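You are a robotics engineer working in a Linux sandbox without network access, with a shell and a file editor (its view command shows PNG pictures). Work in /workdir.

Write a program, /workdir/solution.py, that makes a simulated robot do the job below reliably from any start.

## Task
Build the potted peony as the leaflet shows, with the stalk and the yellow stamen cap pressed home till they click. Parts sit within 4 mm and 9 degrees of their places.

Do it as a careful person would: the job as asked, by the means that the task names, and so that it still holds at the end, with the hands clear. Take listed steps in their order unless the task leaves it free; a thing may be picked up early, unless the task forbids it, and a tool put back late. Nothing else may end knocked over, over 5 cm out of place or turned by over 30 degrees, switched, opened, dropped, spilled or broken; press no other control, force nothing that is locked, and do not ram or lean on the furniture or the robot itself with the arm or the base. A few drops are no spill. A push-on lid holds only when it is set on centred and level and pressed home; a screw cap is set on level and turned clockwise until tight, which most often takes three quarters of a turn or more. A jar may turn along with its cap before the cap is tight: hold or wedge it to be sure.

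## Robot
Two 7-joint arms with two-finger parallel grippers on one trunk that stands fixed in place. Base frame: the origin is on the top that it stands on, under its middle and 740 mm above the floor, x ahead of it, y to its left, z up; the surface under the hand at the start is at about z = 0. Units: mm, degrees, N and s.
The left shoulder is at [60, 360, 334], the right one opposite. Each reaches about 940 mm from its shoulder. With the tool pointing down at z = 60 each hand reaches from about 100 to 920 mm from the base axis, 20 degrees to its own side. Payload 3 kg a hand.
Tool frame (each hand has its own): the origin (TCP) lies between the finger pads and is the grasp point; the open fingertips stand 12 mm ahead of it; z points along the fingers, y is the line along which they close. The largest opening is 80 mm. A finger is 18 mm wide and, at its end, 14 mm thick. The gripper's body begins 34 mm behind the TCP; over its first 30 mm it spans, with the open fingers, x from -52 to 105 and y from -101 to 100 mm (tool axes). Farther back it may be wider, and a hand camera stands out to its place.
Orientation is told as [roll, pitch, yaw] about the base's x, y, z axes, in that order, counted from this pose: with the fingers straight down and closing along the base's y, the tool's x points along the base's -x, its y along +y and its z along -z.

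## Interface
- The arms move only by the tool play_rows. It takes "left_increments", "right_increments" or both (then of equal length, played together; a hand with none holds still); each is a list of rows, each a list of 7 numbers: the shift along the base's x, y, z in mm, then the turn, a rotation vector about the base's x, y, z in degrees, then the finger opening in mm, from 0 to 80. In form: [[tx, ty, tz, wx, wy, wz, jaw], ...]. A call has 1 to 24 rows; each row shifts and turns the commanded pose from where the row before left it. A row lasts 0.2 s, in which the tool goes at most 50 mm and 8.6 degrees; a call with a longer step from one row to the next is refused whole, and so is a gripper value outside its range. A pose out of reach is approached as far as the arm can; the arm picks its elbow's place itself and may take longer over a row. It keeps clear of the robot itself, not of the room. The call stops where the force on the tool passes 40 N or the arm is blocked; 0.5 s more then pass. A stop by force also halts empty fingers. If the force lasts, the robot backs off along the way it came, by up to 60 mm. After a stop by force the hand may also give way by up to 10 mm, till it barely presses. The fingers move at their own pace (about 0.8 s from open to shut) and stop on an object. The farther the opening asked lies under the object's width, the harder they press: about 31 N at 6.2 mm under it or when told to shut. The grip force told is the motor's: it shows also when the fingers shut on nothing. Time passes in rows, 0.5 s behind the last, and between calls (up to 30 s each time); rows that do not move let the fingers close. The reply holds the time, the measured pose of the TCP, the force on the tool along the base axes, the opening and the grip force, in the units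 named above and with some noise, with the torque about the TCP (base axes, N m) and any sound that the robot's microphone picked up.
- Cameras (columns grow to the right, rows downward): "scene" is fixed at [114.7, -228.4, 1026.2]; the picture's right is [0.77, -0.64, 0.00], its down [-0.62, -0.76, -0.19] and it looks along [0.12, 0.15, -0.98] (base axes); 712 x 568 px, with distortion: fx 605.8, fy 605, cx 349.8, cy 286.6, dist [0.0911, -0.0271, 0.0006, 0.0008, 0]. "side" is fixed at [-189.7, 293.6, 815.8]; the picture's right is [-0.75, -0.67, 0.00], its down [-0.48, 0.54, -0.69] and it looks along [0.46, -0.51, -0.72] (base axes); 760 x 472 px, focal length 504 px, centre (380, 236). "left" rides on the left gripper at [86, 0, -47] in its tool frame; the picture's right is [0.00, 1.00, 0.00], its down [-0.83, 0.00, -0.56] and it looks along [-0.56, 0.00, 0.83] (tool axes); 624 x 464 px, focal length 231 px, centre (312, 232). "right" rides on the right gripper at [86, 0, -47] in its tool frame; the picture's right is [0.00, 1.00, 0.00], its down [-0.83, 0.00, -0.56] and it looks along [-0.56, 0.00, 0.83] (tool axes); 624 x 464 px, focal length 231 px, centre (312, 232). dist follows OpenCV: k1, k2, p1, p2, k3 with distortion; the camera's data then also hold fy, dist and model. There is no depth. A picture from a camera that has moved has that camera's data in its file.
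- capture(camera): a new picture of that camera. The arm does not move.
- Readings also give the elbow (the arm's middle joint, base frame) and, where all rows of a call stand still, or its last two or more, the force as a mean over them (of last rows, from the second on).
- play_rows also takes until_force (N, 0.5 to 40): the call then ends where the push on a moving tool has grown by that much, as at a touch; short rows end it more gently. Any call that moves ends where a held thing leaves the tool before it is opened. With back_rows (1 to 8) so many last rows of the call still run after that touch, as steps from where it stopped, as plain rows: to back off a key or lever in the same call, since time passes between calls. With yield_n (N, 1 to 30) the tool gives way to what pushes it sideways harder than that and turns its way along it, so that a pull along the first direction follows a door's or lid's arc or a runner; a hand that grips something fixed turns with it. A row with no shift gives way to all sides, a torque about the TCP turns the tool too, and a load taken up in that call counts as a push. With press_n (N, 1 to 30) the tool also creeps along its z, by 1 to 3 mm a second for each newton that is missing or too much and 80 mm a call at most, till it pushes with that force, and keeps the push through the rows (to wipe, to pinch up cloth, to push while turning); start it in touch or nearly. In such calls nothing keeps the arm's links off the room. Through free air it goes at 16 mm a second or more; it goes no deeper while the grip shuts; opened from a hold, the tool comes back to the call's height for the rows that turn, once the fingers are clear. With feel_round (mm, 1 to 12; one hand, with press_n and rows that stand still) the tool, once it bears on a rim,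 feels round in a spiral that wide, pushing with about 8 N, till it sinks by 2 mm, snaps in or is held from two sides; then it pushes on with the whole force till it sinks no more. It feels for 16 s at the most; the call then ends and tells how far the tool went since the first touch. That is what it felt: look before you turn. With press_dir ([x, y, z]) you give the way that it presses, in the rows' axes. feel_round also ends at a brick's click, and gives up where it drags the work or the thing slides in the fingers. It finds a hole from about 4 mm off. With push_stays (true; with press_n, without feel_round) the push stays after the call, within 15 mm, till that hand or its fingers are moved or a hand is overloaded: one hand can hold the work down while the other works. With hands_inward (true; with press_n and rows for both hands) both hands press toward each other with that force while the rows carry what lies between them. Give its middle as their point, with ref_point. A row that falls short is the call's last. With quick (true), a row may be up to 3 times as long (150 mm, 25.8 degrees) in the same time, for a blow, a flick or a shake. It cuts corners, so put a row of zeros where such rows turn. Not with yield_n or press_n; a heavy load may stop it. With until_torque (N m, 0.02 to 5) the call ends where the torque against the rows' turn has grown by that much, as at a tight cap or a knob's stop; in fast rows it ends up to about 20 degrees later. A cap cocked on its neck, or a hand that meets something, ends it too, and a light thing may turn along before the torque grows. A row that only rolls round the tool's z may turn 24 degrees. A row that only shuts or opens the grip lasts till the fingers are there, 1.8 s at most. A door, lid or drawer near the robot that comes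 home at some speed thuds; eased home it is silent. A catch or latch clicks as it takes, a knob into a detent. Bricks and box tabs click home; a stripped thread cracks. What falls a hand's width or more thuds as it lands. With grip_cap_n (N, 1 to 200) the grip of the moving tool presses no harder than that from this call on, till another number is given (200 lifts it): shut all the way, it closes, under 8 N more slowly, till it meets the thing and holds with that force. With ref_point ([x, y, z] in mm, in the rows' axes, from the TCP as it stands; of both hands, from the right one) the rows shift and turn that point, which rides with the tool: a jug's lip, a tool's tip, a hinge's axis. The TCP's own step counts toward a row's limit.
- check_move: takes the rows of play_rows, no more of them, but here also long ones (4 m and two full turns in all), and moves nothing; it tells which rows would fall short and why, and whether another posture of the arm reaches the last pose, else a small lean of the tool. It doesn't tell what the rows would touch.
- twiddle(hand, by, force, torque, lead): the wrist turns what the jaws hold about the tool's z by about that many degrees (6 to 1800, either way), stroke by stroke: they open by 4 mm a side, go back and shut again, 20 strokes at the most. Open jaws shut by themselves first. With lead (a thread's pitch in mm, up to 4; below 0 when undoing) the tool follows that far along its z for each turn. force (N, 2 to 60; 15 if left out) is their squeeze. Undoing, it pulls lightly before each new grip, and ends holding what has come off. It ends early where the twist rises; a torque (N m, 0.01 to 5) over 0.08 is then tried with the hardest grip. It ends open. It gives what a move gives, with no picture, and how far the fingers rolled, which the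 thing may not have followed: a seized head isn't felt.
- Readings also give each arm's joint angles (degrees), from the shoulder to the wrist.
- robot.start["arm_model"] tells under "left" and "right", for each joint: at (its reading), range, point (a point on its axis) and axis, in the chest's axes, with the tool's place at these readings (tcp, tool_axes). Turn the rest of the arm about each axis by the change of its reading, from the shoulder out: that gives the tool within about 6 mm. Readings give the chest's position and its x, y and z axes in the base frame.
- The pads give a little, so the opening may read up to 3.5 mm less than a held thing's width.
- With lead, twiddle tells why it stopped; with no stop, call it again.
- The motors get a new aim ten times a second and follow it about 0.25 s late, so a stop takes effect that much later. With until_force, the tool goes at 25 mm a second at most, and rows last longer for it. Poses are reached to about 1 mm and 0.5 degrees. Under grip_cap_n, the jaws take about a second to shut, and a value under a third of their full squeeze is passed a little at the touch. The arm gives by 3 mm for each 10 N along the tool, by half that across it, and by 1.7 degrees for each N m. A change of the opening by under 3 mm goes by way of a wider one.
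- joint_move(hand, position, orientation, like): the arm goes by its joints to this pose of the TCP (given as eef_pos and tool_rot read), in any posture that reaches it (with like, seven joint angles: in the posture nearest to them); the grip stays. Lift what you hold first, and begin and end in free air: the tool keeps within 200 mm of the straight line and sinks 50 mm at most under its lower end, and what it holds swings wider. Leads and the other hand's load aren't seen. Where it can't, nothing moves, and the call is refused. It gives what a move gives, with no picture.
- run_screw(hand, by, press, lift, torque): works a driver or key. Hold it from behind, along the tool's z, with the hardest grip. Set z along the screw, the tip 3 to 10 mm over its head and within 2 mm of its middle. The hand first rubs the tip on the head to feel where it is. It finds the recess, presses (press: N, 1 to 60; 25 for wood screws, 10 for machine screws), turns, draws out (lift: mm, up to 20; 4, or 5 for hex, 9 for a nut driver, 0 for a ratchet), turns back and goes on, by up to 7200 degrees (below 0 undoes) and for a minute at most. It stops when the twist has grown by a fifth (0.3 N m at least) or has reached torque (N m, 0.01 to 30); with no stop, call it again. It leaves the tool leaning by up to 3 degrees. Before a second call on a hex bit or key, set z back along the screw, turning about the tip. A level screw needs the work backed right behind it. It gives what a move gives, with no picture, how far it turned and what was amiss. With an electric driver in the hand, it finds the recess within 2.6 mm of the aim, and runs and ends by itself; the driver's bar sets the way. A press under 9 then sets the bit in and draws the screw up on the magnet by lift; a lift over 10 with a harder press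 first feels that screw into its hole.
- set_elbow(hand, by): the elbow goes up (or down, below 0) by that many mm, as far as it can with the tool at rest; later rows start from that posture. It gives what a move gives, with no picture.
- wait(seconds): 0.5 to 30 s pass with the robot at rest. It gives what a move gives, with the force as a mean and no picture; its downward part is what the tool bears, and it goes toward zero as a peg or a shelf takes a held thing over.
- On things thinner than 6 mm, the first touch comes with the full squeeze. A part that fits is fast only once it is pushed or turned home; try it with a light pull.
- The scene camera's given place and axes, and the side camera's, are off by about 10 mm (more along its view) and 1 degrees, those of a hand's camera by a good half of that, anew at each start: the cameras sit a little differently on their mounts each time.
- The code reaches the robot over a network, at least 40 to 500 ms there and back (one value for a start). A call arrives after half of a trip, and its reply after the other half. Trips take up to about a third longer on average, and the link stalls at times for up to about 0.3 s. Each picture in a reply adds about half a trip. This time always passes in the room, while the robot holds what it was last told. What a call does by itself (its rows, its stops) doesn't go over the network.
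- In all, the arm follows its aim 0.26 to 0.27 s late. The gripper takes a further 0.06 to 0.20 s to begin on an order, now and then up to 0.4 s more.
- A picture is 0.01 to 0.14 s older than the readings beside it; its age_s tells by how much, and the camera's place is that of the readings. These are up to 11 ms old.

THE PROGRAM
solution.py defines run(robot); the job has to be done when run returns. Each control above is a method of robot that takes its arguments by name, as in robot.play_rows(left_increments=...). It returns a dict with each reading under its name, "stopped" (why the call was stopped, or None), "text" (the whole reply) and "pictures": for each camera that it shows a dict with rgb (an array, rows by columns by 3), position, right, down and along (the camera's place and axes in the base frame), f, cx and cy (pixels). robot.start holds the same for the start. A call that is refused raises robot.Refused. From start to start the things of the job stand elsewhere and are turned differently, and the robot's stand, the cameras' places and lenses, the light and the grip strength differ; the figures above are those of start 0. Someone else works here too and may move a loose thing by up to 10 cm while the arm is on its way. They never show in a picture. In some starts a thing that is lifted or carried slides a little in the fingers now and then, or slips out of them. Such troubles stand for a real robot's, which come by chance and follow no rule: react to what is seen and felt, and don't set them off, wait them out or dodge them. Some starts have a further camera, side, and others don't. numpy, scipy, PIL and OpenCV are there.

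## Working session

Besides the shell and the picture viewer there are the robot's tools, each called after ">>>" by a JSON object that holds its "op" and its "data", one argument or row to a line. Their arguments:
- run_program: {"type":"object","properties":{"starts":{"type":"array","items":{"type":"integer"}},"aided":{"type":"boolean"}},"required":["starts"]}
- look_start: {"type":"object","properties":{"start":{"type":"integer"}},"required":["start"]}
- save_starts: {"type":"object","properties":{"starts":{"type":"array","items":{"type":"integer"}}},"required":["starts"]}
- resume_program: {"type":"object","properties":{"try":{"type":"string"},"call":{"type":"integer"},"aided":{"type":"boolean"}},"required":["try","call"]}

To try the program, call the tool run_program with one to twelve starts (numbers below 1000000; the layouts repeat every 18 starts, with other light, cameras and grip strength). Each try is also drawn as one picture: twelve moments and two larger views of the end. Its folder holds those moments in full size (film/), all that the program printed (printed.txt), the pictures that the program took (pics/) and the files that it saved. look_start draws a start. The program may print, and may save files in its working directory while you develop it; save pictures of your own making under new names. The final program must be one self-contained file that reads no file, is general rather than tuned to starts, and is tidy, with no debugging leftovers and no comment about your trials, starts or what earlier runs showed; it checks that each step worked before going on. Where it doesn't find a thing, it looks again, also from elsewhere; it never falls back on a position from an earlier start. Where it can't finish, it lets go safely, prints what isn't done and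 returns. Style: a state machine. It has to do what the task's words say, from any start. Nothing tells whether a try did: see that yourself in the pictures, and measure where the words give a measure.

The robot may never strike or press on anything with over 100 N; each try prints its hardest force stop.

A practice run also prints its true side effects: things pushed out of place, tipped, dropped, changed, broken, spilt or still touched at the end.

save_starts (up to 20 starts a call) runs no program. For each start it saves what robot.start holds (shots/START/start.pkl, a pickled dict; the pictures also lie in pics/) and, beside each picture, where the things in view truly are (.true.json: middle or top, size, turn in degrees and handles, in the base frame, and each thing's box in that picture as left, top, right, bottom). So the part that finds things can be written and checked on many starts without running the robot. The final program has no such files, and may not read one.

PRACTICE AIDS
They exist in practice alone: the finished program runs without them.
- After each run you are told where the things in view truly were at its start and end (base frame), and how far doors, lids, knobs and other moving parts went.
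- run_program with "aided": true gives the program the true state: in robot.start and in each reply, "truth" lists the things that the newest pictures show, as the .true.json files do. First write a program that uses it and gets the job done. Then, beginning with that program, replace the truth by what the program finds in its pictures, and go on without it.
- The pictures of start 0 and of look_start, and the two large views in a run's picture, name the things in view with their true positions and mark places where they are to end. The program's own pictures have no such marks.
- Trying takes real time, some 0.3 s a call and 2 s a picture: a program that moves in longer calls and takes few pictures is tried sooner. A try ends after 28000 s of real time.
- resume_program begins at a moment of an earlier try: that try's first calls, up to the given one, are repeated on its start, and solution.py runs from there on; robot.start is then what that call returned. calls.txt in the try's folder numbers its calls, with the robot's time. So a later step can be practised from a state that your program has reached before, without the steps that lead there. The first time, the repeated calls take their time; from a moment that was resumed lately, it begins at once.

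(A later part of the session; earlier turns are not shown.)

```bash
cd /workdir; cat src/10_geometry.py src/20_arm.py
```

```text
"""Builds the potted peony of the leaflet.

Lengths are in mm and angles in degrees; a pose is a 4 x 4 matrix in the base frame. The pose of a part has its
origin in the middle of the part's foot and its z along the part's bore, upward in the finished plant.
"""
import itertools
from dataclasses import dataclass, replace
from functools import cached_property

import cv2
import numpy as np
from scipy.interpolate import CubicSpline
from scipy.optimize import least_squares
from scipy.spatial.distance import cdist
from scipy.spatial.transform import Rotation

X, Y, Z = np.eye(3)
FAR = 3000
PLENTY = 45
HANDS = ("left", "right")
OTHER = {"left": "right", "right": "left"}
SIDE = {"left": 1, "right": -1}


class Setback(Exception):
    """A step did not work; the state machine decides how to go on."""


class Refusal(Setback):
    """A move was not made, for want of a free way or because the robot would not make it."""


# ---------------------------------------------------------------------------------------------------- geometry

def unit(v):
    return np.asarray(v, float) / np.linalg.norm(v, axis=-1, keepdims=True)


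def angle_between(a, b):
    return np.degrees(np.arccos(np.clip(np.sum(unit(a) * unit(b), -1), -1, 1)))


def heading(azimuth, elevation=0.0):
    a, e = np.broadcast_arrays(np.radians(azimuth), np.radians(elevation))
    return np.stack([np.cos(a) * np.cos(e), np.sin(a) * np.cos(e), np.sin(e)], -1)


def azimuth_of(v):
    return np.degrees(np.arctan2(v[1], v[0]))


def pose(place=(0, 0, 0), rotation=np.eye(3)):
    result = np.eye(4)
    result[:3, :3], result[:3, 3] = rotation, place
    return result


def turn(axis, degrees):
    """The rotation about an axis through the origin, for one angle or an array of them."""
    x, y, z = unit(axis)
    k = np.array([[0, -z, y], [z, 0, -x], [-y, x, 0]])
    a = np.radians(degrees)[..., None, None]
    result = np.zeros(np.shape(degrees) + (4, 4)) + np.eye(4)
    result[..., :3, :3] += np.sin(a) * k + (1 - np.cos(a)) * (k @ k)
    return result


def inverse(p):
    return pose(-p[:3, :3].T @ p[:3, 3], p[:3, :3].T)


def apply(p, points):
    return np.asarray(points, float) @ p[:3, :3].T + p[:3, 3]


def shifted(p, by):
    return pose(p[:3, 3] + by, p[:3, :3])


def with_axis(p, axis):
    """The pose turned the shortest way, about its origin, so that its z lies along the axis."""
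    across = np.cross(p[:3, 2], unit(axis))
    if np.linalg.norm(across) < 1e-9:
        across = p[:3, 0]
    return pose(p[:3, 3], turn(across, angle_between(p[:3, 2], axis))[:3, :3] @ p[:3, :3])


def end_for_end(p, length):
    return p @ pose(length * Z) @ turn(X, 180.0)


def tilt_of(p):
    return angle_between(p[:3, 2], Z)


def lies(p):
    return 60 < tilt_of(p) < 120


def overturned(p):
    return tilt_of(p) >= 120


def difference(a, b):
    """The shift and the rotation vector that lead from pose a to pose b."""
    return b[:3, 3] - a[:3, 3], Rotation.from_matrix(b[:3, :3] @ a[:3, :3].T).as_rotvec(degrees=True)


def between(a, b, share):
    shift, twist = difference(a, b)
    return pose(a[:3, 3] + share * shift, Rotation.from_rotvec(share * twist, degrees=True).as_matrix() @ a[:3, :3])


def circle(radius, z, count):
    return heading(np.arange(count) * 360 / count) * radius + z * Z


def balls(start, end, count, radius):
    """A row of spheres, each given as x, y, z and radius."""
    return np.c_[np.linspace(start, end, count), np.full(count, float(radius))]


def moved_balls(p, spheres):
    return np.c_[apply(p, spheres[:, :3]), spheres[:, 3]]


@dataclass
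class Solid:
    """A box with rounded upright edges; with no width and depth, a cylinder."""
    at: np.ndarray
    half: tuple
    radius: float = 0.0


class Solids:
    """A number of solids, laid out for measuring against all of them at once."""

    def __init__(self, solids):
        self.at = np.reshape([s.at for s in solids], (-1, 4, 4))
        self.half, self.radius = np.reshape([s.half for s in solids], (-1, 3)), np.array([s.radius for s in solids])
        span = np.einsum("sij,sj->si", np.abs(self.at[:, :3, :3]), self.half + self.radius[:, None] * (X + Y)) + PLENTY
        self.low, self.high = self.at[:, :3, 3] - span, self.at[:, :3, 3] + span

    def clearances(self, centres, radii):
        """The least room, up to PLENTY, between the solids and each row of spheres."""
        points, sizes = centres.reshape(-1, 3), np.broadcast_to(radii, centres.shape[:-1]).ravel()
        near = np.ones((len(self.at), len(points)), bool)
        for axis, low, high in zip(points.T, self.low.T, self.high.T):
            near &= (axis + sizes > low[:, None]) & (axis - sizes < high[:, None])
        s, p = np.nonzero(near)
        x, y, z = (np.abs(np.einsum("nij,ni->nj", self.at[s, :3, :3], points[p] - self.at[s, :3, 3])) - self.half[s]).T
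        flat = np.hypot(np.maximum(x, 0), np.maximum(y, 0)) + np.minimum(np.maximum(x, y), 0) - self.radius[s]
        apart = np.hypot(np.maximum(flat, 0), np.maximum(z, 0)) + np.minimum(np.maximum(flat, z), 0)
        room = np.full(len(points), float(PLENTY))
        np.minimum.at(room, p, apart - sizes[p])
        return room.reshape(centres.shape[:-1]).min(-1)


def sphere_clearances(spheres, centres, radii):
    """The least room, up to PLENTY, between these spheres and each row of others."""
    points, sizes = centres.reshape(-1, 3), np.broadcast_to(radii, centres.shape[:-1]).reshape(-1, 1)
    low, high = spheres[:, :3] - spheres[:, 3:] - PLENTY, spheres[:, :3] + spheres[:, 3:] + PLENTY
    met = ((high > (points - sizes).min(0)) & (low < (points + sizes).max(0))).all(1)
    room = np.full(len(points), float(PLENTY))
    if met.any():
        near = ((points + sizes > low[met].min(0)) & (points - sizes < high[met].max(0))).all(1)
        room[near] = (cdist(points[near], spheres[met, :3]) - spheres[met, 3]).min(1) - sizes[near, 0]
    return np.minimum(room.reshape(centres.shape[:-1]).min(-1), PLENTY)


def least_gaps(centres, radii, some, others):
    """The least room between two choices of the spheres in each row."""
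    a, b = centres[:, some], centres[:, others]
    squares = (a ** 2).sum(-1)[..., None] + (b ** 2).sum(-1)[:, None] - 2 * a @ b.transpose(0, 2, 1)
    return (np.sqrt(np.abs(squares)) - radii[some, None] - radii[others]).min((1, 2))


def box(at, low, high):
    low, high = np.array(low, float), np.array(high, float)
    return Solid(at @ pose((low + high) / 2), tuple((high - low) / 2))


def cylinder(at, radius, bottom, top):
    return Solid(at @ pose((0, 0, (bottom + top) / 2)), (0, 0, (top - bottom) / 2), radius)


# ---------------------------------------------------------------------------------------------------- the arm's shape

DOWN = np.diag([-1.0, 1.0, -1.0])
FINGERTIP = 12.5
LINKS = [(0, 333, 0), (0, 0, -90), (0, 316, 90), (82.5, 0, 90), (-82.5, 384, -90), (0, 0, 90), (88, 0, 90)]
FLANGE_TO_TOOL = pose((0, 0, 207)) @ turn(Z, 135.0)
JOINT_SIGNS = {"left": (-1, 1, -1, -1, -1, -1, -1), "right": (1, 1, 1, -1, 1, -1, 1)}
JOINT_ZEROS = np.array([0, 0, 0, 0, 0, 180, 45.0])
JOINT_LEVERS = np.array([11, 12, 8, 10, 4.5, 5, 2.2])
LINK_BALLS = [
    np.r_[balls((-12, 0, 10), (-75, 0, 10), 2, 100), balls((0, 0, 110), (0, 0, 110), 1, 70)],
    np.r_[balls((0, -75, 0), (0, -25, 0), 2, 66), balls((0, -10, -90), (0, 0, -160), 2, 66)],
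    np.r_[balls((0, 0, 75), (0, 0, 25), 2, 66), balls((0, -90, 15), (0, -170, 0), 3, 66)],
    np.r_[balls((0, 0, -100), (20, 10, -55), 2, 64), balls((82, 55, 0), (82, 15, 0), 2, 64)],
    np.r_[balls((0, 0, 55), (0, 0, 15), 2, 64), balls((-82, 100, 0), (-60, 55, 10), 2, 64)],
    np.r_[balls((0, 0, -225), (0, 25, -185), 2, 62), balls((0, 65, -145), (0, 85, -55), 4, 44),
          balls((0, 78, 0), (0, 35, 0), 2, 58)],
    np.r_[balls((0, 0, 5), (45, 5, 5), 2, 55), balls((88, 35, 0), (88, -15, 0), 3, 54)],
    np.r_[balls((0, 0, 78), (0, 0, 78), 1, 52), balls((-52, -52, 80), (52, 52, 80), 5, 32)],
]
LINK_MIRRORS = [(1, -1, 1, 1), (1, -1, 1, 1), (1, 1, -1, 1), (1, -1, 1, 1), (1, 1, -1, 1), (1, -1, 1, 1),
                (1, 1, -1, 1), (1, 1, 1, 1)]
PALM_BALLS = np.r_[
    balls((0, -70, -67), (0, 70, -67), 7, 33), balls((0, -72, -96), (0, 72, -96), 5, 35),
    balls((11, -89, -45), (11, 89, -45), 9, 12), balls((-11, -89, -45), (-11, 89, -45), 9, 12),
    balls((0, -88, -62), (0, -88, -110), 3, 19), balls((0, 88, -62), (0, 88, -110), 3, 19),
    balls((-41, -11, -54), (-41, -11, -76), 2, 14), balls((-41, 11, -54), (-41, 11, -76), 2, 14)]
CAMERA_BALLS = np.r_[balls((95, -8, -64), (95, 8, -64), 2, 21.5), balls((74, 0, -77), (44, 0, -94), 3, 12)]
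WRIST_BALLS = balls((0, 0, -130), (0, 0, -205), 2, 50)
FINGER_BALLS = np.r_[
    balls((-7, 2, FINGERTIP - 2), (7, 2, FINGERTIP - 2), 2, 2),
    balls((-7, 12, FINGERTIP - 2), (7, 12, FINGERTIP - 2), 2, 2),
    balls((0, 7, 3), (0, 8, -6), 2, 8.5), balls((0, 14, -17), (0, 17, -28), 2, 11)]


def hand_balls(opening):
    finger = FINGER_BALLS + [0, opening / 2, 0, 0]
    return np.r_[PALM_BALLS, CAMERA_BALLS, finger, finger * [1, -1, 1, 1]]


def tool_pose(place, angles):
    return pose(place, Rotation.from_euler("xyz", angles, degrees=True).as_matrix() @ DOWN)


def tool_angles(p):
    r = p[:3, :3] @ DOWN
    pitch = np.arctan2(-r[2, 0], np.hypot(r[0, 0], r[1, 0]))
    yaw = np.arctan2(r[1, 0], r[0, 0])
    rest = turn(Z, -np.degrees(yaw))[:3, :3] @ r
    return np.degrees([np.arctan2(-rest[1, 2], rest[1, 1]), pitch, yaw])


class Kinematics:
    """One arm's joints: where its links are, and which postures reach a pose."""

    def __init__(self, hand, start):
        model = start["arm_model"][hand]
        self.signs = np.array(JOINT_SIGNS[hand])
        self.low, self.high = np.array(model["range"], float).T
        self.shoulder = np.add(model["point"][0], start["chest position"])
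        self.foot = pose(self.shoulder - LINKS[0][1] * Z)
        self.link_balls = [b * (mirror if hand == "left" else 1) for b, mirror in zip(LINK_BALLS, LINK_MIRRORS)]
        self.mounts = np.array([turn(X, float(twist)) @ pose((length, 0, height)) for length, height, twist in LINKS])

    def frames(self, postures):
        """The poses of the foot, the seven links and the tool, for each posture."""
        turns = self.mounts @ turn(Z, np.atleast_2d(postures) * self.signs + JOINT_ZEROS)
        chain = [np.broadcast_to(self.foot, (len(turns), 4, 4))]
        for joint in range(7):
            chain.append(chain[-1] @ turns[:, joint])
        return np.stack(chain + [chain[-1] @ FLANGE_TO_TOOL], 1)

    def tool(self, posture):
        return self.frames(posture)[0, -1]

    def slack(self, postures):
        """How far the joint nearest to its limit is from it."""
        return np.minimum(postures - self.low, self.high - postures).min(-1)

    def solutions(self, tool):
        """All postures that reach the tool pose, for a row of angles of the last joint."""
        def rz(a):
            return turn(Z, np.degrees(a))[..., :3, :3]

        quarter = np.array([X, -Z, Y])
        offset, upper, fore, wrist = LINKS[3][0], LINKS[2][1], LINKS[4][1], LINKS[6][0]
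        flange = tool @ inverse(FLANGE_TO_TOOL)
        q7 = np.radians(np.arange(-160, 161, 4.0))
        r6 = flange[:3, :3] @ rz(-q7) @ quarter.T
        reach = self.shoulder - flange[:3, 3] + wrist * r6[:, :, 0]
        a, b = np.hypot(offset, upper), np.hypot(offset, fore)
        bend = (a * a + b * b - (reach ** 2).sum(1)) / (2 * a * b)
        q4 = np.arccos(np.clip(bend, -1, 1)) - np.pi - np.arctan(offset / upper) - np.arctan(offset / fore)
        ux = offset - offset * np.cos(q4) - upper * np.sin(q4)
        uy = offset * np.sin(q4) - upper * np.cos(q4) - fore
        seen = np.einsum("nij,ni->nj", r6, reach)
        sine = seen[:, 2] / ux
        possible = (np.abs(bend) < 1) & (np.abs(sine) < 1)
        found = []
        for q5 in np.arcsin(np.clip(sine, -1, 1)), np.pi - np.arcsin(np.clip(sine, -1, 1)):
            q6 = np.arctan2(uy, ux * np.cos(q5)) - np.arctan2(seen[:, 1], seen[:, 0])
            r3 = r6 @ rz(-q6) @ quarter.T @ rz(-q5) @ quarter @ rz(-q4) @ quarter.T
            q1, q2 = np.arctan2(r3[:, 1, 2], r3[:, 0, 2]), np.arccos(np.clip(r3[:, 2, 2], -1, 1))
            q3 = np.arctan2(r3[:, 2, 1], -r3[:, 2, 0])
            for shoulder in (q1, q2, q3), (q1 + np.pi, -q2, q3 + np.pi):
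                found.append(np.stack([*shoulder, q4, q5, q6, q7], 1)[possible])
        middle = (self.low + self.high) / 2
        postures = ((np.degrees(np.concatenate(found)) - JOINT_ZEROS) * self.signs - middle + 180) % 360 - 180 + middle
        return postures[self.slack(postures) > 3]

    def follow(self, posture, tools):
        """The postures that the arm passes when the tool goes through the poses, or None where it cannot."""
        passed = [posture]
        for tool in tools:
            for _ in range(7):
                frames = self.frames(posture)[0]
                miss = np.concatenate(difference(frames[-1], tool))
                if np.abs(miss).max() < 0.1:
                    break
                axes = frames[1:8, :3, 2] * self.signs[:, None]
                rates = np.c_[np.radians(np.cross(axes, frames[-1, :3, 3] - frames[1:8, :3, 3])), axes]
                willing = rates * np.clip(np.minimum(posture - self.low, self.high - posture) / 20, 0.05, 1)[:, None]
                posture = posture + willing @ np.linalg.solve(rates.T @ willing + 1e-3 * np.eye(6), miss)
            if np.abs(miss).max() > 0.1 or self.slack(posture) < 3 or np.linalg.norm(posture - passed[-1]) > 25:
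                return None
            passed.append(posture)
        return np.array(passed[1:])

    def body(self, postures, on_tool):
        """Centres and radii of the spheres of the arm and of what rides on its tool, and the link of each."""
        frames, groups = self.frames(postures), self.link_balls + [on_tool]
        centres = [g[:, :3] @ frames[:, k, :3, :3].transpose(0, 2, 1) + frames[:, k, None, :3, 3]
                   for k, g in enumerate(groups)]
        links = np.repeat(np.arange(len(groups)), [len(g) for g in groups])
        return np.concatenate(centres, 1), np.concatenate(groups)[:, 3], links
```

```bash
cd /workdir; cat src/40_motion.py
```

```text
# ---------------------------------------------------------------------------------------------------- the room

MAT_HALF = np.array([145, 280])
MAT_TOP = 8
HOLDER = np.array([115, -250, 0])
PEGS = [(5, 85, 0), (85, 70, 0)]


def robot_stand():
    base = pose()
    return [cylinder(base, 54, 0, 47), Solid(pose(35 * Z), (30, 30, 35), 12), cylinder(base, 36, 0, 90),
            box(base, (-90, -30, 80), (73, 30, 113)), box(base, (-90, -37, 80), (0, 37, 137)), cylinder(base, 24, 0, 1200)]


def walls(mat):
    """The walls and the shelf, and the room behind the robot, which it does not see."""
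    return [box(mat, (375, -FAR, 0), (FAR, FAR, FAR)), box(mat, (-FAR, -FAR, 0), (FAR, -635, FAR)),
            box(mat, (170, -FAR, 680), (FAR, FAR, FAR)), box(pose(), (-FAR, -FAR, 0), (-300, FAR, FAR))]


def leaflet_frame(mat):
    return mat @ pose((158, 0, 0)) @ turn(Y, 29.5)


def furniture(mat):
    """What stands round the mat: walls and shelf, the leaflet on its stand, the basket and the folded shirts."""
    return walls(mat) + [box(leaflet_frame(mat), (0, -214, 0), (16, 214, 313)),
                         box(mat, (160, -214, 0), (375, 214, 9)), box(mat, (250, -175, 0), (375, 175, 160)),
                         box(mat, (300, -175, 0), (375, 175, 270)), Solid(mat @ pose((131, -480, 33)), (120, 120, 33), 15),
                         box(mat, (-15, 298, 0), (195, 540, 50))]


def table_and_mat(mat):
    return [box(pose(), (-FAR, -FAR, -FAR), (FAR, FAR, 0)), box(mat, (*(-MAT_HALF - 2), 0), (*(MAT_HALF + 2), MAT_TOP)),
            cylinder(mat @ pose(HOLDER), 19, 0, 38)] + [cylinder(mat @ pose(peg), 6, 0, 24) for peg in PEGS]


def unseen_parts(mat):
    """What to keep out of before the parts have been found."""
    return [box(mat, (-400, -500, 0), (300, 500, 100)), cylinder(mat @ pose(HOLDER), 40, 0, 235)]


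def unknown_room():
    """What to keep out of before the mat has been seen."""
    base = pose()
    return [box(base, (-FAR, -FAR, -FAR), (FAR, FAR, 0)), box(base, (250, -FAR, 0), (FAR, FAR, 270)),
            box(base, (690, -FAR, 0), (FAR, FAR, FAR)), box(base, (-FAR, -FAR, 0), (FAR, -540, FAR)),
            box(base, (485, -FAR, 680), (FAR, FAR, FAR))]


# ---------------------------------------------------------------------------------------------------- moving

ARM_ROOM = 10
TRAVEL_ROOM = 22
TIGHT_ROOM = 9
VIEW_ROOM = 20
SNUG = 0.5
SELF_ROOM = 18
TOUCH = 3.0
BUMP = 6.0
GENTLE_GRIP = 8.0
FULL_GRIP = 200.0
WIDE_OPEN = 80.0
OPEN_POSTURE = np.array([0, -30, 0, 120, 0, 80, 0.0])
BENDS = np.concatenate([reach * heading(np.arange(0, 360, 30), rise) for reach in (40, 75) for rise in (10, 40, 65)])


@dataclass
class Option:
    """A way to do something: the tool travels to the path's first pose, slides along it, and may go onward from there."""
    cost: float
    path: list
    opening: float = WIDE_OPEN
    onward: list = ()
    detail: object = None
    posture: np.ndarray = None


def along(path):
    """Poses on the straight lines through the path, after its first."""
    return [between(a, b, share) for a, b in zip(path, path[1:]) for share in (1 / 3, 2 / 3, 1)]


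class Planner:
    """Collision checks and plans for one arm, while all else stays where it is."""

    def __init__(self, arms, hand):
        self.arms, self.hand, self.arm, self.now = arms, hand, arms.kinematics[hand], arms.posture(hand)
        self.solids = Solids(arms.solids())
        self.other_arm = np.r_[arms.spheres(OTHER[hand]), arms.claimed[OTHER[hand]]] + [0, 0, 0, 6]

    def hand_gaps(self, tools, spheres, solids):
        """The least room that spheres on the tool have to the solids and the other arm, for each tool pose."""
        tools = np.asarray(tools)
        centres = spheres[:, :3] @ tools[:, :3, :3].transpose(0, 2, 1) + tools[:, None, :3, 3]
        return np.minimum(solids.clearances(centres, spheres[:, 3]),
                          sphere_clearances(self.other_arm, centres, spheres[:, 3]))

    def gaps(self, postures, on_tool, solids):
        """The least room that the arm has to the solids, the other arm and itself, for each posture."""
        centres, radii, links = self.arm.body(postures, on_tool)
        moving = links >= 2
        room = [solids.clearances(centres[:, moving], radii[moving] + ARM_ROOM * (links[moving] < 7)),
                sphere_clearances(self.other_arm, centres[:, moving], radii[moving])]
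        for near, far, least in ((links <= 2, links >= 6, self.arms.self_room[self.hand]), (links <= 2, links == 5, 10),
                                 (links == 5, links == 8, -12)):
            room.append(3 * (least_gaps(centres, radii, near, far) - least))
        return np.min(room, 0)

    def glide(self, posture, path, opening, solids):
        """The postures in which the bare hand slides along the path, or None where it cannot."""
        passed = self.arm.follow(posture, along(path))
        return passed if passed is not None and self.gaps(passed, hand_balls(opening), solids).min() >= SNUG else None

    def bends(self, near, opening, load, solids):
        """Poses with some room, from which the bare hand can slide to this one, and get back with its load."""
        tools = np.tile(near, (5, len(BENDS), 1, 1))
        tools[..., :3, 3] += np.multiply.outer([0.1, 0.25, 0.5, 0.75, 1], BENDS)
        gaps = np.minimum(self.hand_gaps(np.concatenate(tools), hand_balls(opening), self.solids),
                          self.hand_gaps(np.concatenate(tools), load, solids) + 4).reshape(5, -1)
        return tools[-1, (gaps.min(0) > SNUG) & (gaps[-1] > 10)]

    def posture_costs(self, postures):
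        travel = np.abs(postures - self.now) @ JOINT_LEVERS / 160
        return travel + 1.5 * np.maximum(0, 18 - self.arm.slack(postures)) + np.abs(postures[:, 2]) / 10

    def with_posture(self, option, solids):
        """The option with the best posture to start it in, or None."""
        loaded, bare = self.arms.on_tool(self.hand, option.opening), hand_balls(option.opening)
        goal, steps = option.path[-1], along([*option.path, *option.onward])
        room = self.hand_gaps(steps, bare, solids).min() if steps else PLENTY
        if room < SNUG or self.hand_gaps(option.path[:1], loaded, self.solids)[0] < (5 if steps else VIEW_ROOM):
            return None
        postures = self.arm.solutions(goal)
        if not len(postures):
            return None
        postures = postures[np.argsort(self.posture_costs(postures))[:60]]
        gaps = self.gaps(postures, bare, solids) if steps else self.gaps(postures, loaded, self.solids)
        costs = option.cost + self.posture_costs(postures) + 0.5 * np.maximum(0, 32 - gaps) + 3 * max(0, 6 - room)
        for k in [k for k in np.argsort(costs) if gaps[k] > (SNUG if steps else 12)][:15:3]:
            if not steps:
                return replace(option, cost=costs[k], posture=postures[k])
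            back = self.glide(postures[k], option.path[::-1], option.opening, solids)
            if back is None or self.gaps(back[-1], loaded, self.solids)[0] < 4:
                continue
            on = self.glide(postures[k], [goal, *option.onward], option.opening, solids) if option.onward else back
            if on is not None:
                cramped = max(0, 12 - self.arm.slack(np.r_[back, on]).min())
                return replace(option, cost=costs[k] + 1.5 * cramped, posture=back[-1])
        return None

    def feasible(self, options, solids):
        """The options that the arm can carry out, each with its posture, the likely ones first."""
        starts, goals = [np.reshape([o.path[k] for o in options], (-1, 4, 4)) for k in (0, -1)]
        likeness = (starts[:, :3, :3] * self.arms.tool(self.hand)[:3, :3]).sum((1, 2))
        order = np.argsort([o.cost for o in options] + np.degrees(np.arccos(np.clip(likeness / 2 - 0.5, -1, 1))) / 18)
        bulk = np.r_[PALM_BALLS, CAMERA_BALLS, WRIST_BALLS]
        for first in range(0, len(order), 40):
            batch = order[first:first + 40]
            free = (self.hand_gaps(starts[batch], bulk, self.solids) > 5) & (self.hand_gaps(goals[batch], bulk, solids) > 0)
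            yield from filter(None, (self.with_posture(options[k], solids) for k in batch[free]))

    def way_into_the_open(self, posture, on_tool):
        """Postures, each a small step on from the one before, that have more and more room."""
        way, room = [posture], self.gaps(posture, on_tool, self.solids)[0]
        for _ in range(10):
            steps = self.arms.random.normal(size=(60, 7)) * (8 + max(room, 0) / 2) / JOINT_LEVERS
            tried = np.clip(way[-1] + steps, self.arm.low + 4, self.arm.high - 4)
            gaps = self.gaps(tried, on_tool, self.solids)
            if gaps.max() > room:
                way, room = way + [tried[gaps.argmax()]], gaps.max()
            if room > PLENTY - 3:
                break
        return way

    def route(self, goal):
        """Postures that lead to the goal with straight joint moves: two trees grow from the ends till they meet."""
        on_tool, ends, random = self.arms.on_tool(self.hand), [self.now, goal], self.arms.random
        trail = self.arms.trail[self.hand][::-1]
        narrows = np.array(ends + trail)
        least = np.maximum(self.gaps(narrows, on_tool, self.solids) - 2, [-FAR] * 2 + [4] * len(trail))

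        def farthest(start, target):
            """How far the straight way from the start to the target is free, as a share of it."""
            shares = np.linspace(0, 1, int(np.abs(target - start) @ JOINT_LEVERS / 24) + 2)
            for first in range(1, len(shares), 24):
                passed = start + shares[first:first + 24, None] * (target - start)
                need = (least + 0.03 * np.abs(passed[:, None] - narrows) @ JOINT_LEVERS).min(1)
                tight = self.gaps(passed, on_tool, self.solids) < np.minimum(need, room)
                if tight.any():
                    return shares[first + tight.argmax() - 1]
            return 1

        def grow(tree, target, way=None):
            """Adds a branch toward the target to the tree, a list of ways from its root; tells whether it got there."""
            way = way or min(tree, key=lambda w: np.square((w[-1] - target) * JOINT_LEVERS).sum())
            share = farthest(way[-1], target)
            if share > 0:
                tree.append(way + [way[-1] + (share if share == 1 else 0.8 * share) * (target - way[-1])])
            return share == 1

        room = TRAVEL_ROOM
        if farthest(*ends) == 1:
            return [goal]
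        trees = [[[end]] for end in ends]
        for tree, end in zip(trees, ends):
            for posture in self.way_into_the_open(end, on_tool)[1:]:
                grow(tree, posture)
        for count in range(220):
            tree, other = trees[count % 2], trees[1 - count % 2]
            if count == 30:
                tree.append([self.now])
                all(grow(tree, posture, tree[-1]) for posture in trail)
            elif count == 70:
                room = TIGHT_ROOM
            if grow(other, tree[-1][-1]):
                way, route = trees[0][-1] + trees[1][-1][::-1], [self.now]
                while len(way) > 1:
                    way = way[next(k for k in range(len(way) - 1, 0, -1) if k == 1 or farthest(way[0], way[k]) == 1):]
                    route.append(way[0])
                return route[1:]
            about = other[random.integers(len(other))][-1] * 0.7 + 0.3 * random.choice([*ends, OPEN_POSTURE])
            spread = random.uniform(8, 35) * np.array([1, 1, 1, 1, 1.5, 1.2, 1.5])
            tried = np.clip(about + random.normal(size=(12, 7)) * spread, self.arm.low + 6, self.arm.high - 6)
            grow(other, tried[self.gaps(tried, on_tool, self.solids).argmax()])
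        return None


class Arms:
    """Both arms: their readings, what stands round them, and their motion."""

    def __init__(self, robot):
        self.robot = robot
        self.reply = robot.start
        self.kinematics = {hand: Kinematics(hand, robot.start) for hand in HANDS}
        self.jaws = dict.fromkeys(HANDS, WIDE_OPEN)
        self.mount_error = dict.fromkeys(HANDS, pose())
        self.load = dict.fromkeys(HANDS, np.zeros((0, 4)))
        self.claimed = dict.fromkeys(HANDS, np.zeros((0, 4)))
        self.trail = {hand: [] for hand in HANDS}
        self.self_room = dict.fromkeys(HANDS, SELF_ROOM)
        self.whim = 0.0
        self.room = unknown_room()
        self.things = {}
        self.way_out = {hand: [] for hand in HANDS}
        self.clicked = self.popped = False
        self.random = np.random.default_rng(0)

    # readings

    def posture(self, hand):
        return np.array(self.reply[hand + "_joint angles"], float)

    def tool(self, hand):
        return tool_pose(self.reply[hand + "_eef_pos"], self.reply[hand + "_tool_rot"])

    def opening(self, hand):
        return self.reply[hand + "_opening"]

    def note(self, reply):
        self.reply, heard = reply, str(reply.get("heard") or "")
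        self.clicked |= "snap" in heard or "click" in heard
        self.popped |= "pop" in heard
        return reply["stopped"]

    def spheres(self, hand, loaded=True):
        on_tool = self.on_tool(hand) if loaded else hand_balls(self.opening(hand))
        centres, radii, _ = self.kinematics[hand].body(self.posture(hand), on_tool)
        return np.c_[centres[0], radii]

    def claim(self, hand, path):
        """Keeps the other arm out of the room that this one will need along the path; None gives the room back."""
        passed = self.kinematics[hand].follow(self.posture(hand), along(path)) if path else None
        self.claimed[hand] = np.zeros((0, 4))
        if passed is not None:
            centres, radii, _ = self.kinematics[hand].body(passed[1::2], self.on_tool(hand))
            self.claimed[hand] = np.concatenate([np.c_[c, radii] for c in centres])

    def on_tool(self, hand, opening=None):
        """Spheres for the hand on its way: with its load, and with no gap between the fingers."""
        opening = self.opening(hand) if opening is None else opening
        gap = [balls((0, -opening / 3, z), (0, opening / 3, z), 3, 12) for z in (0, -20)]
        return np.concatenate([hand_balls(opening), self.load[hand]] + gap)

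    def capture(self, hand):
        tool = self.tool(hand)
        fingers = moved_balls(tool, hand_balls(self.opening(hand))[-2 * len(FINGER_BALLS):])
        blockers = np.r_[fingers, self.spheres(OTHER[hand], loaded=False)]
        picture = Picture(hand, self.robot.capture(camera=hand)["pictures"][hand], self.mount_error[hand], tool, blockers)
        dbg_picture(picture)  #DBG
        return picture

    # planning

    def solids(self, ignore=()):
        return robot_stand() + self.room + [s for name, shape in self.things.items() if name not in ignore for s in shape]

    def can_slide(self, hand, path, opening):
        return Planner(self, hand).glide(self.posture(hand), path, opening, Solids(self.solids())) is not None

    def ranked(self, hand, options, ignore=(), enough=10):
        """Some options that the arm can carry out, each with its posture, the best first.

        The things to ignore count at the first pose only, and so does the load.
        """
        options = [replace(o, cost=o.cost + self.whim * self.random.random()) for o in options]
        found = Planner(self, hand).feasible(options, Solids(self.solids(ignore)))
        return sorted(itertools.islice(found, enough), key=lambda o: o.cost)

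    # motion

    def joint_move(self, hand, goal):
        """A straight joint move, in halves where the tool would swing wide or the robot finds it too long."""
        start = self.posture(hand)
        way = self.kinematics[hand].frames(np.linspace(start, goal, 12))[:, -1, :3, 3]
        swing = np.linalg.norm(way - np.linspace(way[0], way[-1], 12), axis=1).max()
        if swing < 110 and min(way[0, 2], way[-1, 2]) - way[:, 2].min() < 25:
            try:
                return self.go_to_posture(hand, goal)
            except Refusal:
                if np.abs(goal - start) @ JOINT_LEVERS < 250:
                    self.beware_of(hand, goal)
                    raise
        self.joint_move(hand, (start + goal) / 2)
        self.joint_move(hand, goal)

    def beware_of(self, hand, posture):
        """Where the robot refuses a tightly folded posture, asks for more room between hand and shoulder than it has."""
        centres, radii, links = self.kinematics[hand].body(posture, hand_balls(self.opening(hand)))
        room = least_gaps(centres, radii, links <= 2, links >= 6)[0]
        dbg("  beware", hand, room)  #DBG
        if room < PLENTY:
            self.self_room[hand] = max(self.self_room[hand], room + 6)

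    def go_to_posture(self, hand, goal):
        tool = self.kinematics[hand].tool(goal)
        _state["from"] = self.posture(hand)  #DBG
        try:
            stopped = self.note(self.robot.joint_move(
                hand=hand, position=tool[:3, 3].tolist(), orientation=tool_angles(tool).tolist(), like=goal.tolist()))
        except self.robot.Refused as refusal:
            dbg_joints(hand, goal, self.posture(hand), True)  #DBG
            raise Refusal(str(refusal)) from refusal
        dbg_joints(hand, goal, self.posture(hand))  #DBG
        if stopped:
            raise Setback(f"the {hand} arm was stopped on its way: {stopped}")

    def travel(self, hand, options):
        """Takes an arm to the start of the first of the ranked options that it can get to."""
        cut_off = []
        for option in options:
            if len(cut_off) >= 4 or any(np.abs(option.posture - p) @ JOINT_LEVERS < 400 for p in cut_off):
                continue
            route = Planner(self, hand).route(option.posture)
            if route is None:
                dbg("no route")  #DBG
                cut_off.append(option.posture)
                continue
            try:
                for posture in route:
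                    self.trail[hand].append(self.posture(hand))
                    self.joint_move(hand, posture)
            except Refusal:
                cut_off.append(option.posture)
                continue
            return option
        if options: dbg("  options", len(options), hand)  #DBG
        raise Refusal("no free way for the arm")

    def rows(self, hand, steps, **limits):
        """Plays steps of shift and turn, with the jaws as last told; tells why they were stopped."""
        rows = [[*map(float, step), self.jaws[hand]] for step in steps]
        for first in range(0, len(rows), 24):
            if self.note(self.robot.play_rows(**{hand + "_increments": rows[first:first + 24]}, **limits)):
                break
        dbg_slid(self, hand)  #DBG
        return self.reply["stopped"]

    def slide(self, hand, goal, pace=15.0, **limits):
        """Moves the tool in a straight line, by so many mm a row."""
        shift, twist = difference(self.tool(hand), goal)
        count = int(max(np.linalg.norm(shift) / pace, np.linalg.norm(twist) / 5)) + 1
        dbg_slide(self, hand, goal)  #DBG
        return self.rows(hand, [np.r_[shift, twist] / count] * count, **limits)

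    def settle(self, hand, goal):
        """Slides to the goal and takes out what is left of the distance."""
        for _ in range(3):
            stopped = self.slide(hand, goal, 5, until_force=BUMP)
            if stopped:
                raise Setback(f"the {hand} hand was stopped: {stopped}")
            shift, twist = difference(self.tool(hand), goal)
            if np.linalg.norm(shift) < 0.45 and np.linalg.norm(twist) < 0.4:
                return
        if np.linalg.norm(shift) > 2:
            raise Setback(f"the {hand} hand fell short")

    def draw_back(self, hand):
        while self.way_out[hand]:
            if self.slide(hand, self.way_out[hand].pop(0), 10):
                raise Setback(f"the {hand} hand was stopped as it drew back")

    def rest(self, hand, count=1):
        return self.rows(hand, [np.zeros(6)] * count)

    def set_jaws(self, hand, opening):
        if opening != self.jaws[hand] or opening > self.opening(hand) + 2:
            self.jaws[hand] = float(opening)
            self.rest(hand)

    def shut(self, hand, grip):
        """Shuts the fingers; for a shallow grip gently, and with their tips pressed down as far as they go."""
        limits = dict(grip_cap_n=GENTLE_GRIP, press_n=TOUCH) if grip.shallow else dict(grip_cap_n=FULL_GRIP)
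        rows = [[0.0] * 6 + [jaws] for jaws in [self.jaws[hand]] * 5 * grip.shallow + [0.0, 0.0]]
        self.jaws[hand] = 0.0
        self.note(self.robot.play_rows(**{hand + "_increments": rows}, **limits))
        self.rest(hand)

    def go_home(self, hand):
        homes = [Option(k, [tool_pose((x, SIDE[hand] * y, z), (0, 0, 0))])
                 for k, (x, y, z) in enumerate([(360, 370, 400), (400, 330, 420), (420, 380, 380)])]
        if all(np.linalg.norm(self.tool(hand)[:3, 3] - home.path[0][:3, 3]) > 5 for home in homes):
            self.travel(hand, self.ranked(hand, homes))
        self.trail[hand].clear()
        if not len(self.load[hand]):
            self.set_jaws(hand, WIDE_OPEN)

    def park(self, hand):
        """Takes the arm out of the way; where the other one bars its way, that one goes first."""
        try:
            self.go_home(hand)
        except Refusal:
            self.go_home(OTHER[hand])
            self.go_home(hand)

    def look(self, hand, views):
        """Takes a picture from the first of the ranked views that the arm can get to."""
        self.travel(hand, views)
        self.rest(hand)
        return self.capture(hand)
```

```bash
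cd /workdir; sed -n 1,360p src/60_builder.py
```

```text
# ---------------------------------------------------------------------------------------------------- the job

HOVER = 62
APPROACH = 50
NEAR = 27
LIFT = 58
DEPTHS = (35, 25, 18, 13, 9.5, 7, 5)
PRESS = 14.0
HARD_PRESS = 25.0
TRIES = 10


def mouth_height(kind):
    """How high over the pot's bottom the part's foot meets what it goes into or onto."""
    return SOCKET_MOUTH if kind is STALK else TIP_HEIGHT


def threading(cost, name, frame, grip, depth):
    """The way from over the plant to where the part is threaded so deep, and on to where the hand is drawn back."""
    mouth = mouth_height(PARTS[name])
    over, threaded = [frame @ pose((mouth + height) * Z) @ grip.held for height in (HOVER, -depth)]
    return Option(cost, [over, threaded], grip.opening, [threaded @ pose(-APPROACH * Z)])


def threading_depths(name):
    room = mouth_height(PARTS[name]) - seat_height(name)
    deepest = SLEEVE.length / 2 + 1 if PARTS[name] is SLEEVE else room
    return [room] if name == "stalk" else [depth for depth in DEPTHS if depth <= deepest]


def meetings(hand, grip):
    """Ways for the hand to hold a part out in the air, with its top turned to the other hand."""
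    options = []
    for x, z, swerve, rise, spin in itertools.product((400, 450, 500), (400, 450), (-20, 0, 20), (0, 25), range(0, 360, 30)):
        place = with_axis(pose((x, 0, z)), heading(-SIDE[hand] * (90 + swerve), rise)) @ turn(Z, float(spin))
        cost = abs(x - 450) / 10 + (z - 400) / 10 + abs(swerve) / 5
        options.append(Option(cost, [place @ grip.held @ pose(-APPROACH * Z), place @ grip.held], grip.opening))
    return options


def share_in_sight(eye, points, blockers):
    rays = points - eye
    return np.mean(free_ranges(eye, unit(rays), blockers) > np.linalg.norm(rays, axis=1))


class Builder:
    """The state machine: each state is a method that returns the next one, or raises a Setback."""

    def __init__(self, robot):
        self.arms = Arms(robot)
        self.todo = list(PARTS)
        self.early = []
        self.mat = None
        self.casts = {}
        self.places = {}
        self.hand = HANDS[0]
        self.grip = None
        self.putting_back = None
        self.released = False
        self.presses = 0
        self.setbacks = 0

    def run(self):
        state = self.get_bearings
        while state:
            try:
                dbg_state(self, state)  #DBG
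                state = state()
            except Setback as setback:
                print(f"{self.name if self.todo else 'At the end'}: {setback}")
                state = self.recover

    # what is known

    @property
    def name(self):
        """The part in work: one that is dealt with early, else the leaflet's next."""
        return (self.early + self.todo)[0]

    @property
    def kind(self):
        return PARTS[self.name]

    @property
    def plant(self):
        return self.places["pot"]

    @property
    def built(self):
        return [name for name in PARTS if name not in self.todo]

    def remember(self, name, place, slop=0.0):
        self.places[name], self.arms.things[name] = place, PARTS[name].solids(place, slop)

    def forget(self, name):
        self.places.pop(name, None)
        self.arms.things.pop(name, None)

    def move_plant(self, found, height):
        """Shifts the plant so that its axis, at this height, lies where that of the found pose does."""
        shift = apply(found, height * Z) - apply(self.plant, height * Z)
        for name in self.built:
            self.remember(name, shifted(self.places[name], shift))

    def take_stock(self, pictures, names):
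        """Finds these loose parts anew in the pictures, the large ones first; the part in work is a twin's last."""
        for name in names:
            self.forget(name)
        maps = {}
        for name in sorted(names, key=lambda n: (n != "pot", -PARTS[n].radius - PARTS[n].length / 8, n == self.name)):
            kind = PARTS[name]
            height = 68 if kind is POT else 10 if kind is STALK else 28 if kind.colour in ("pale", "pink") else 18
            if height not in maps:
                screens = [moved_balls(self.places[n], PARTS[n].spheres()) + [0, 0, 0, 3]
                           for n in {"pot", *self.built} if n in self.places]
                maps[height] = colour_maps(pictures, self.casts, height, np.concatenate([np.zeros((0, 4))] + screens))
            taken = furniture(self.mat) + robot_stand() + [cylinder(self.mat @ pose(HOLDER), 28, 0, 100)]
            taken += [s for n, p in self.places.items() for s in PARTS[n].solids(p, 8)]
            place = spot(kind, maps[height], taken)
            if kind is STALK and place is None:
                self.remember(name, self.mat @ pose(HOLDER + MAT_TOP * Z), 12)
            elif kind is STALK:
                self.remember(name, on_its_side(kind, place[:3, 3] + 6 * Z, azimuth_of(place[:3, 0])), 7)
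            elif place is not None:
                self.remember(name, place, 7)

    def holds_part(self):
        return self.grip is not None and self.grip.fits(self.arms.opening(self.hand))

    def check_hold(self):
        if not self.holds_part():
            raise Setback(f"it is not in the fingers, which read {self.arms.opening(self.hand)} mm")

    def hold(self, grip):
        self.grip = grip
        self.arms.load[self.hand] = moved_balls(inverse(grip.held), self.kind.spheres())

    def let_go(self):
        self.arms.set_jaws(self.hand, self.grip.opening)
        self.arms.load[self.hand], self.grip = np.zeros((0, 4)), None

    def hands_from(self, first):
        """Both hands, one after the other, each with the other one parked; after some setbacks, the other way round."""
        for hand in (first, OTHER[first])[::1 if self.setbacks % 6 < 3 else -1]:
            self.arms.park(OTHER[hand])
            yield hand

    # looking

    def look_round(self, hands, views):
        pictures = []
        for hand in hands:
            self.arms.park(OTHER[hand])
            for options in survey_views(hand, self.mat, views):
                ranked = self.arms.ranked(hand, options)
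                if ranked:
                    pictures.append(self.arms.look(hand, ranked))
        return pictures

    def look_again(self, hand, pictures, eyes, marks):
        """The pictures and one more of the marks, from an eye that lies well apart from theirs."""
        views = views_from(apart_from(pictures, marks[0], eyes), marks)
        return pictures + [self.arms.look(hand, self.arms.ranked(hand, views))]

    def look_twice(self, hand, eyes, marks):
        return self.look_again(hand, self.look_again(hand, [], eyes, marks), eyes, marks)

    def free_eyes(self, frame, elevations, ignore):
        solids = Solids(self.arms.solids(ignore))
        return [(cost, eye) for cost, eye in eyes_round(frame, elevations) if line_is_free(eye, frame[:3, 3], solids)]

    def look_closely(self, hand, frame, elevations, ignore):
        return self.look_twice(hand, self.free_eyes(frame, elevations, ignore), [frame[:3, 3]])

    def look_along(self, place):
        """A picture that looks onto one end of a lying part as squarely as there is room for."""
        centre = self.kind.middle(place)
        eyes = [(cost + 150 * max(0, 0.8 - abs(unit(eye - centre) @ place[:3, 2])), eye)
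                for cost, eye in self.free_eyes(pose(centre), (28, 36, 44, 55), [self.name])]
        return self.look_again(self.hand, [], eyes, [centre])

    def in_hand(self, pictures):
        """The pose of the held part, which may have slid or swung, by the last picture and any other; or None."""
        shape, tool, from_tool = self.held_shape(), self.arms.tool(self.hand), inverse(self.grip.held)
        pivot, gripped = shape.core.points[0, 2], tool @ from_tool
        swing = min(12, 900 / (np.linalg.norm(apply(from_tool, pivot * Z)) + 1))
        for steps, other in itertools.product((np.arange(-3, 4), np.r_[-7:-3, 4:8]), pictures[:-1]):
            swung, pair = tool @ turn(Y, swing * steps) @ from_tool, [other, pictures[-1]]
            found = shape.fit(pair, np.concatenate([turned_about(p, pivot, leanings(12, 12)) for p in swung]), (12, 12, 12))
            if found is None:
                continue
            if self.kind in (SLEEVE, CAP) and angle_between(found[:3, 2], gripped[:3, 2]) < 8:
                # So short a part shows its axis less well than the fingers set it.
                middle = pose(self.kind.length / 2 * Z)
                return refine(shape.whole, pair, with_axis(found @ middle, gripped[:3, 2]) @ inverse(middle), 0.3)
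            return found
        return None

    # ways to take and to put

    def taking(self, place, grip, tool, far):
        """The way to the tool pose for the grip, from the far pose; an upright stalk is drawn up out of its hole."""
        onward = [shifted(tool, LIFT * place[:3, 2])] if self.kind is STALK and not lies(place) else []
        return Option(grip.cost + angle_between(tool[:3, 2], -Z) / 4, [far, tool @ pose(-NEAR * Z), tool],
                      grip.opening, onward, grip)

    def takings(self, hand, place, grips=None, enough=10):
        """Ways for the hand to take the part from this place, with these grips or with any."""
        solids, body, options = Solids(self.arms.solids([self.name])), moved_balls(place, self.kind.spheres()), []
        for grip in grips_at(self.kind, place) if grips is None else grips:
            tool = place @ grip.taken
            option = self.taking(place, grip, tool, tool @ pose(-APPROACH * Z))
            if option.onward or solids.clearances(body[:, :3] - APPROACH * tool[:3, 2], body[:, 3]) > 0:
                options.append(option)
        return self.arms.ranked(hand, options, [self.name], enough)

    def cramped_takings(self, hand, place):
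        """Ways to take the part where there is little room: with the grips varied a bit, and a bend in the way in."""
        planner, solids, random = Planner(self.arms, hand), Solids(self.arms.solids([self.name])), self.arms.random
        grips, middle, tried = grips_at(self.kind, place), pose(self.kind.middle(place)), []
        count = 4000 // len(grips) + 1
        for grip in grips:
            spins, leans = turn(Z, random.uniform(-8, 8, count)), turn(Y, random.uniform(-4, 4, count))
            tools, hand_at = middle @ spins @ inverse(middle) @ place @ grip.taken @ leans, hand_balls(grip.opening)
            rooms = np.minimum(*[planner.hand_gaps(tools @ pose(-back * Z), np.r_[hand_at, WRIST_BALLS], solids)
                                 for back in (0, NEAR)])
            tried += [(rooms[k], replace(grip, held=grip.held @ leans[k]), tools[k])
                      for k in np.argsort(-rooms)[:3] if rooms[k] > SNUG]
        options = []
        for _, grip, tool in sorted(tried, key=lambda t: t[1].cost - 5 * min(t[0], 6))[:80]:
            load = moved_balls(inverse(grip.held), self.kind.spheres())
            fars = random.permutation(planner.bends(tool @ pose(-NEAR * Z), grip.opening, load, solids))
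            options += [self.taking(place, grip, tool, far) for far in fars[:5]]
        return self.arms.ranked(hand, options, [self.name])

    def good_takings(self, hand, place, grips=None):
        """The best few ways to take the part in which it can also be threaded."""
        if self.early or overturned(place):
            return []
        good = (option for option in self.takings(hand, place, grips, 16) if self.threadings(hand, option.detail, 1))
        return list(itertools.islice(good, 3))

    def righting_takings(self, hand, place):
        """Ways to take a part that lies, or stands on its head, in which it can be put down more upright."""
        grips = [grip for grip in grips_at(self.kind, place) if tilt_of(place) > 60
                 and any(tilt_of(attitude) < tilt_of(place) - 45 for _, attitude in attitudes(self.kind, grip))]
        return self.takings(hand, place, grips, 4)

    def stays_in_reach(self, places):
        """Whether the part could be taken from each of these places when the plant has grown up to it."""
        if np.linalg.norm(self.kind.middle(places[0]) - self.plant[:3, 3]) > 200 + self.kind.radius:
            return True
        for hand in HANDS:
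            self.arms.park(hand)
        things = self.arms.things
        self.arms.things = things | {name: [cylinder(self.plant, PARTS[name].radius + 4, seat_height(name),
                                                     seat_height(name) + max(PARTS[name].length, 30))]
                                     for name in self.todo[:self.todo.index(self.name)]}
        in_reach = all(any(len(self.takings(hand, place, enough=2)) == 2 for hand in HANDS) for place in places)
        self.arms.things = things
        return in_reach

    def spins(self):
        """How the part may be turned on the plant: the small spray's leaves go between those of the large one."""
        if self.kind is not SMALL_SPRAY:
            return np.arange(0, 360, 15.0)
        return azimuth_of((inverse(self.plant) @ self.places["large leaf spray"])[:3, 0]) + np.array([60, 180, 300])

    def held_shape(self):
        return STALK_FOOT if self.kind is STALK else self.kind.shape

    def threadings(self, hand, grip, enough=10):
        """Ways to thread the part that leave it in sight from the other hand's side."""
        azimuths = np.arange(0, 360, 15)
        core, holder = self.held_shape().core.points, moved_balls(grip.held, hand_balls(grip.width))
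        eyes = core.mean(0) + 125 * heading(azimuths, self.kind.sight[1])
        roomy = (cdist(eyes, holder[:, :3]) - holder[:, 3]).min(1) > 45
        sight = np.array([share_in_sight(eye, core, holder) for eye in eyes]) * roomy
        options = []
        for spin in self.spins():
            frame = self.plant @ turn(Z, spin)
            facing = np.maximum(0, heading(azimuths + azimuth_of(frame[:3, 0])) @ (-SIDE[hand] * Y)) ** 2
            for k, depth in enumerate(threading_depths(self.name)):
                options.append(threading(8 * k - 40 * facing @ sight / facing.sum(), self.name, frame, grip, depth))
        return self.arms.ranked(hand, options, enough=enough)

    def free_spots(self):
        """Places on the mat or the table that have room for the part, each with a cost, the best first."""
        radius = self.kind.radius
        spots = np.stack(np.meshgrid(np.arange(-245, 130, 25), np.arange(-400, 401, 25), [0]), -1).reshape(-1, 3)
        beyond = (np.abs(spots[:, :2]) - MAT_HALF).max(1)
        spots = apply(self.mat, spots + np.outer(beyond < 0, MAT_TOP * Z))
        others = robot_stand() + self.arms.room[2:] + [s for shape in self.arms.things.values() for s in shape]
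        room = Solids(others).clearances(spots[:, None] + 20 * Z, radius + 60.0) + 60
        shade = np.maximum(0, 180 + radius - np.linalg.norm(spots - self.plant[:3, 3], axis=1))
        costs = np.linalg.norm(spots - [360, 140 * SIDE[self.hand], 0], axis=1) / 12 + (shade - room) / 2
        from_shoulders = cdist(spots[:, :2], [arm.shoulder[:2] for arm in self.arms.kinematics.values()]).min(1)
        fit = (room > 15) & (np.abs(beyond) > radius + 20) & (from_shoulders > 250) & (spots[:, 0] > 170)
        return [(costs[k] + 50, spots[k]) for k in np.argsort(costs) if fit[k]]

    def puttings(self):
        """Ways to put the held part down: upright if that can be done, or else where it was."""
        options = [self.putting_back]
        for (cost, spot), spin, (extra, attitude) in itertools.product(
                self.free_spots()[:30], np.arange(0, 360, 30.0), attitudes(self.kind, self.grip)):
            place = pose(spot) @ turn(Z, spin) @ attitude
            tool = place @ self.grip.held
            options.append(Option(cost + extra, [shifted(tool, LIFT * Z), shifted(tool, 10 * Z), tool], self.grip.opening,
                                  [tool @ pose(-APPROACH * Z)], place))
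        return self.arms.ranked(self.hand, list(filter(None, options)), enough=24)

    def put_down(self, options):
        arms, hand = self.arms, self.hand
        option = arms.travel(hand, options)
        far, near, down = option.path
        arms.way_out[hand] = [far]
        self.check_hold()
        arms.slide(hand, near)
        arms.slide(hand, down, 2, until_force=TOUCH)
        self.let_go()
        self.remember(self.name, option.detail, 7)
        arms.way_out[hand] = list(option.onward)
        arms.draw_back(hand)

    def grasp(self, hand, options, place):
        """Brings the fingers round the part in the first of these ways that works, and shuts them."""
        arms = self.arms
        arms.set_jaws(hand, max((option.opening for option in options), default=arms.jaws[hand]))
        option = arms.travel(hand, options)
        arms.set_jaws(hand, option.opening)
        arms.rest(hand)
        shape = overturned(place) and self.kind.underside or self.kind.shape
        if not shape.still_at(arms.capture(hand), place):
            raise Setback("it has moved")
        far, near, taken = option.path
        arms.way_out[hand] = [far]
        arms.settle(hand, near)
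        arms.way_out[hand] = [near, far]
        stopped = arms.slide(hand, taken, 5, until_force=TOUCH)
        if np.linalg.norm(difference(arms.tool(hand), taken)[0]) > 3:
            raise Setback(f"the fingers did not get round it: {stopped}")
        arms.shut(hand, option.detail)
        dbg("  shut", arms.opening(hand), option.detail.width, difference(taken, arms.tool(hand))[0], angle_between(taken[:3, 2], -Z))  #DBG
        if not option.detail.fits(arms.opening(hand)):
            arms.set_jaws(hand, option.opening)
            raise Setback("the fingers did not shut on it")
        self.forget(self.name)
        return option

    # states

    def get_bearings(self):
        """Finds the mat, calibrates the hand cameras on the table and the leaflet, and takes stock of the parts."""
        arms = self.arms
        arms.room = unknown_room()
        pictures = [arms.look(hand, arms.ranked(hand, first_views(hand))) for hand in HANDS]
        self.mat = find_mat(pictures)
        arms.room = table_and_mat(self.mat) + furniture(self.mat) + unseen_parts(self.mat)
        pictures += self.look_round(HANDS, TABLE_VIEWS + LEAFLET_VIEWS)
        arms.mount_error = calibrate(pictures)
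```

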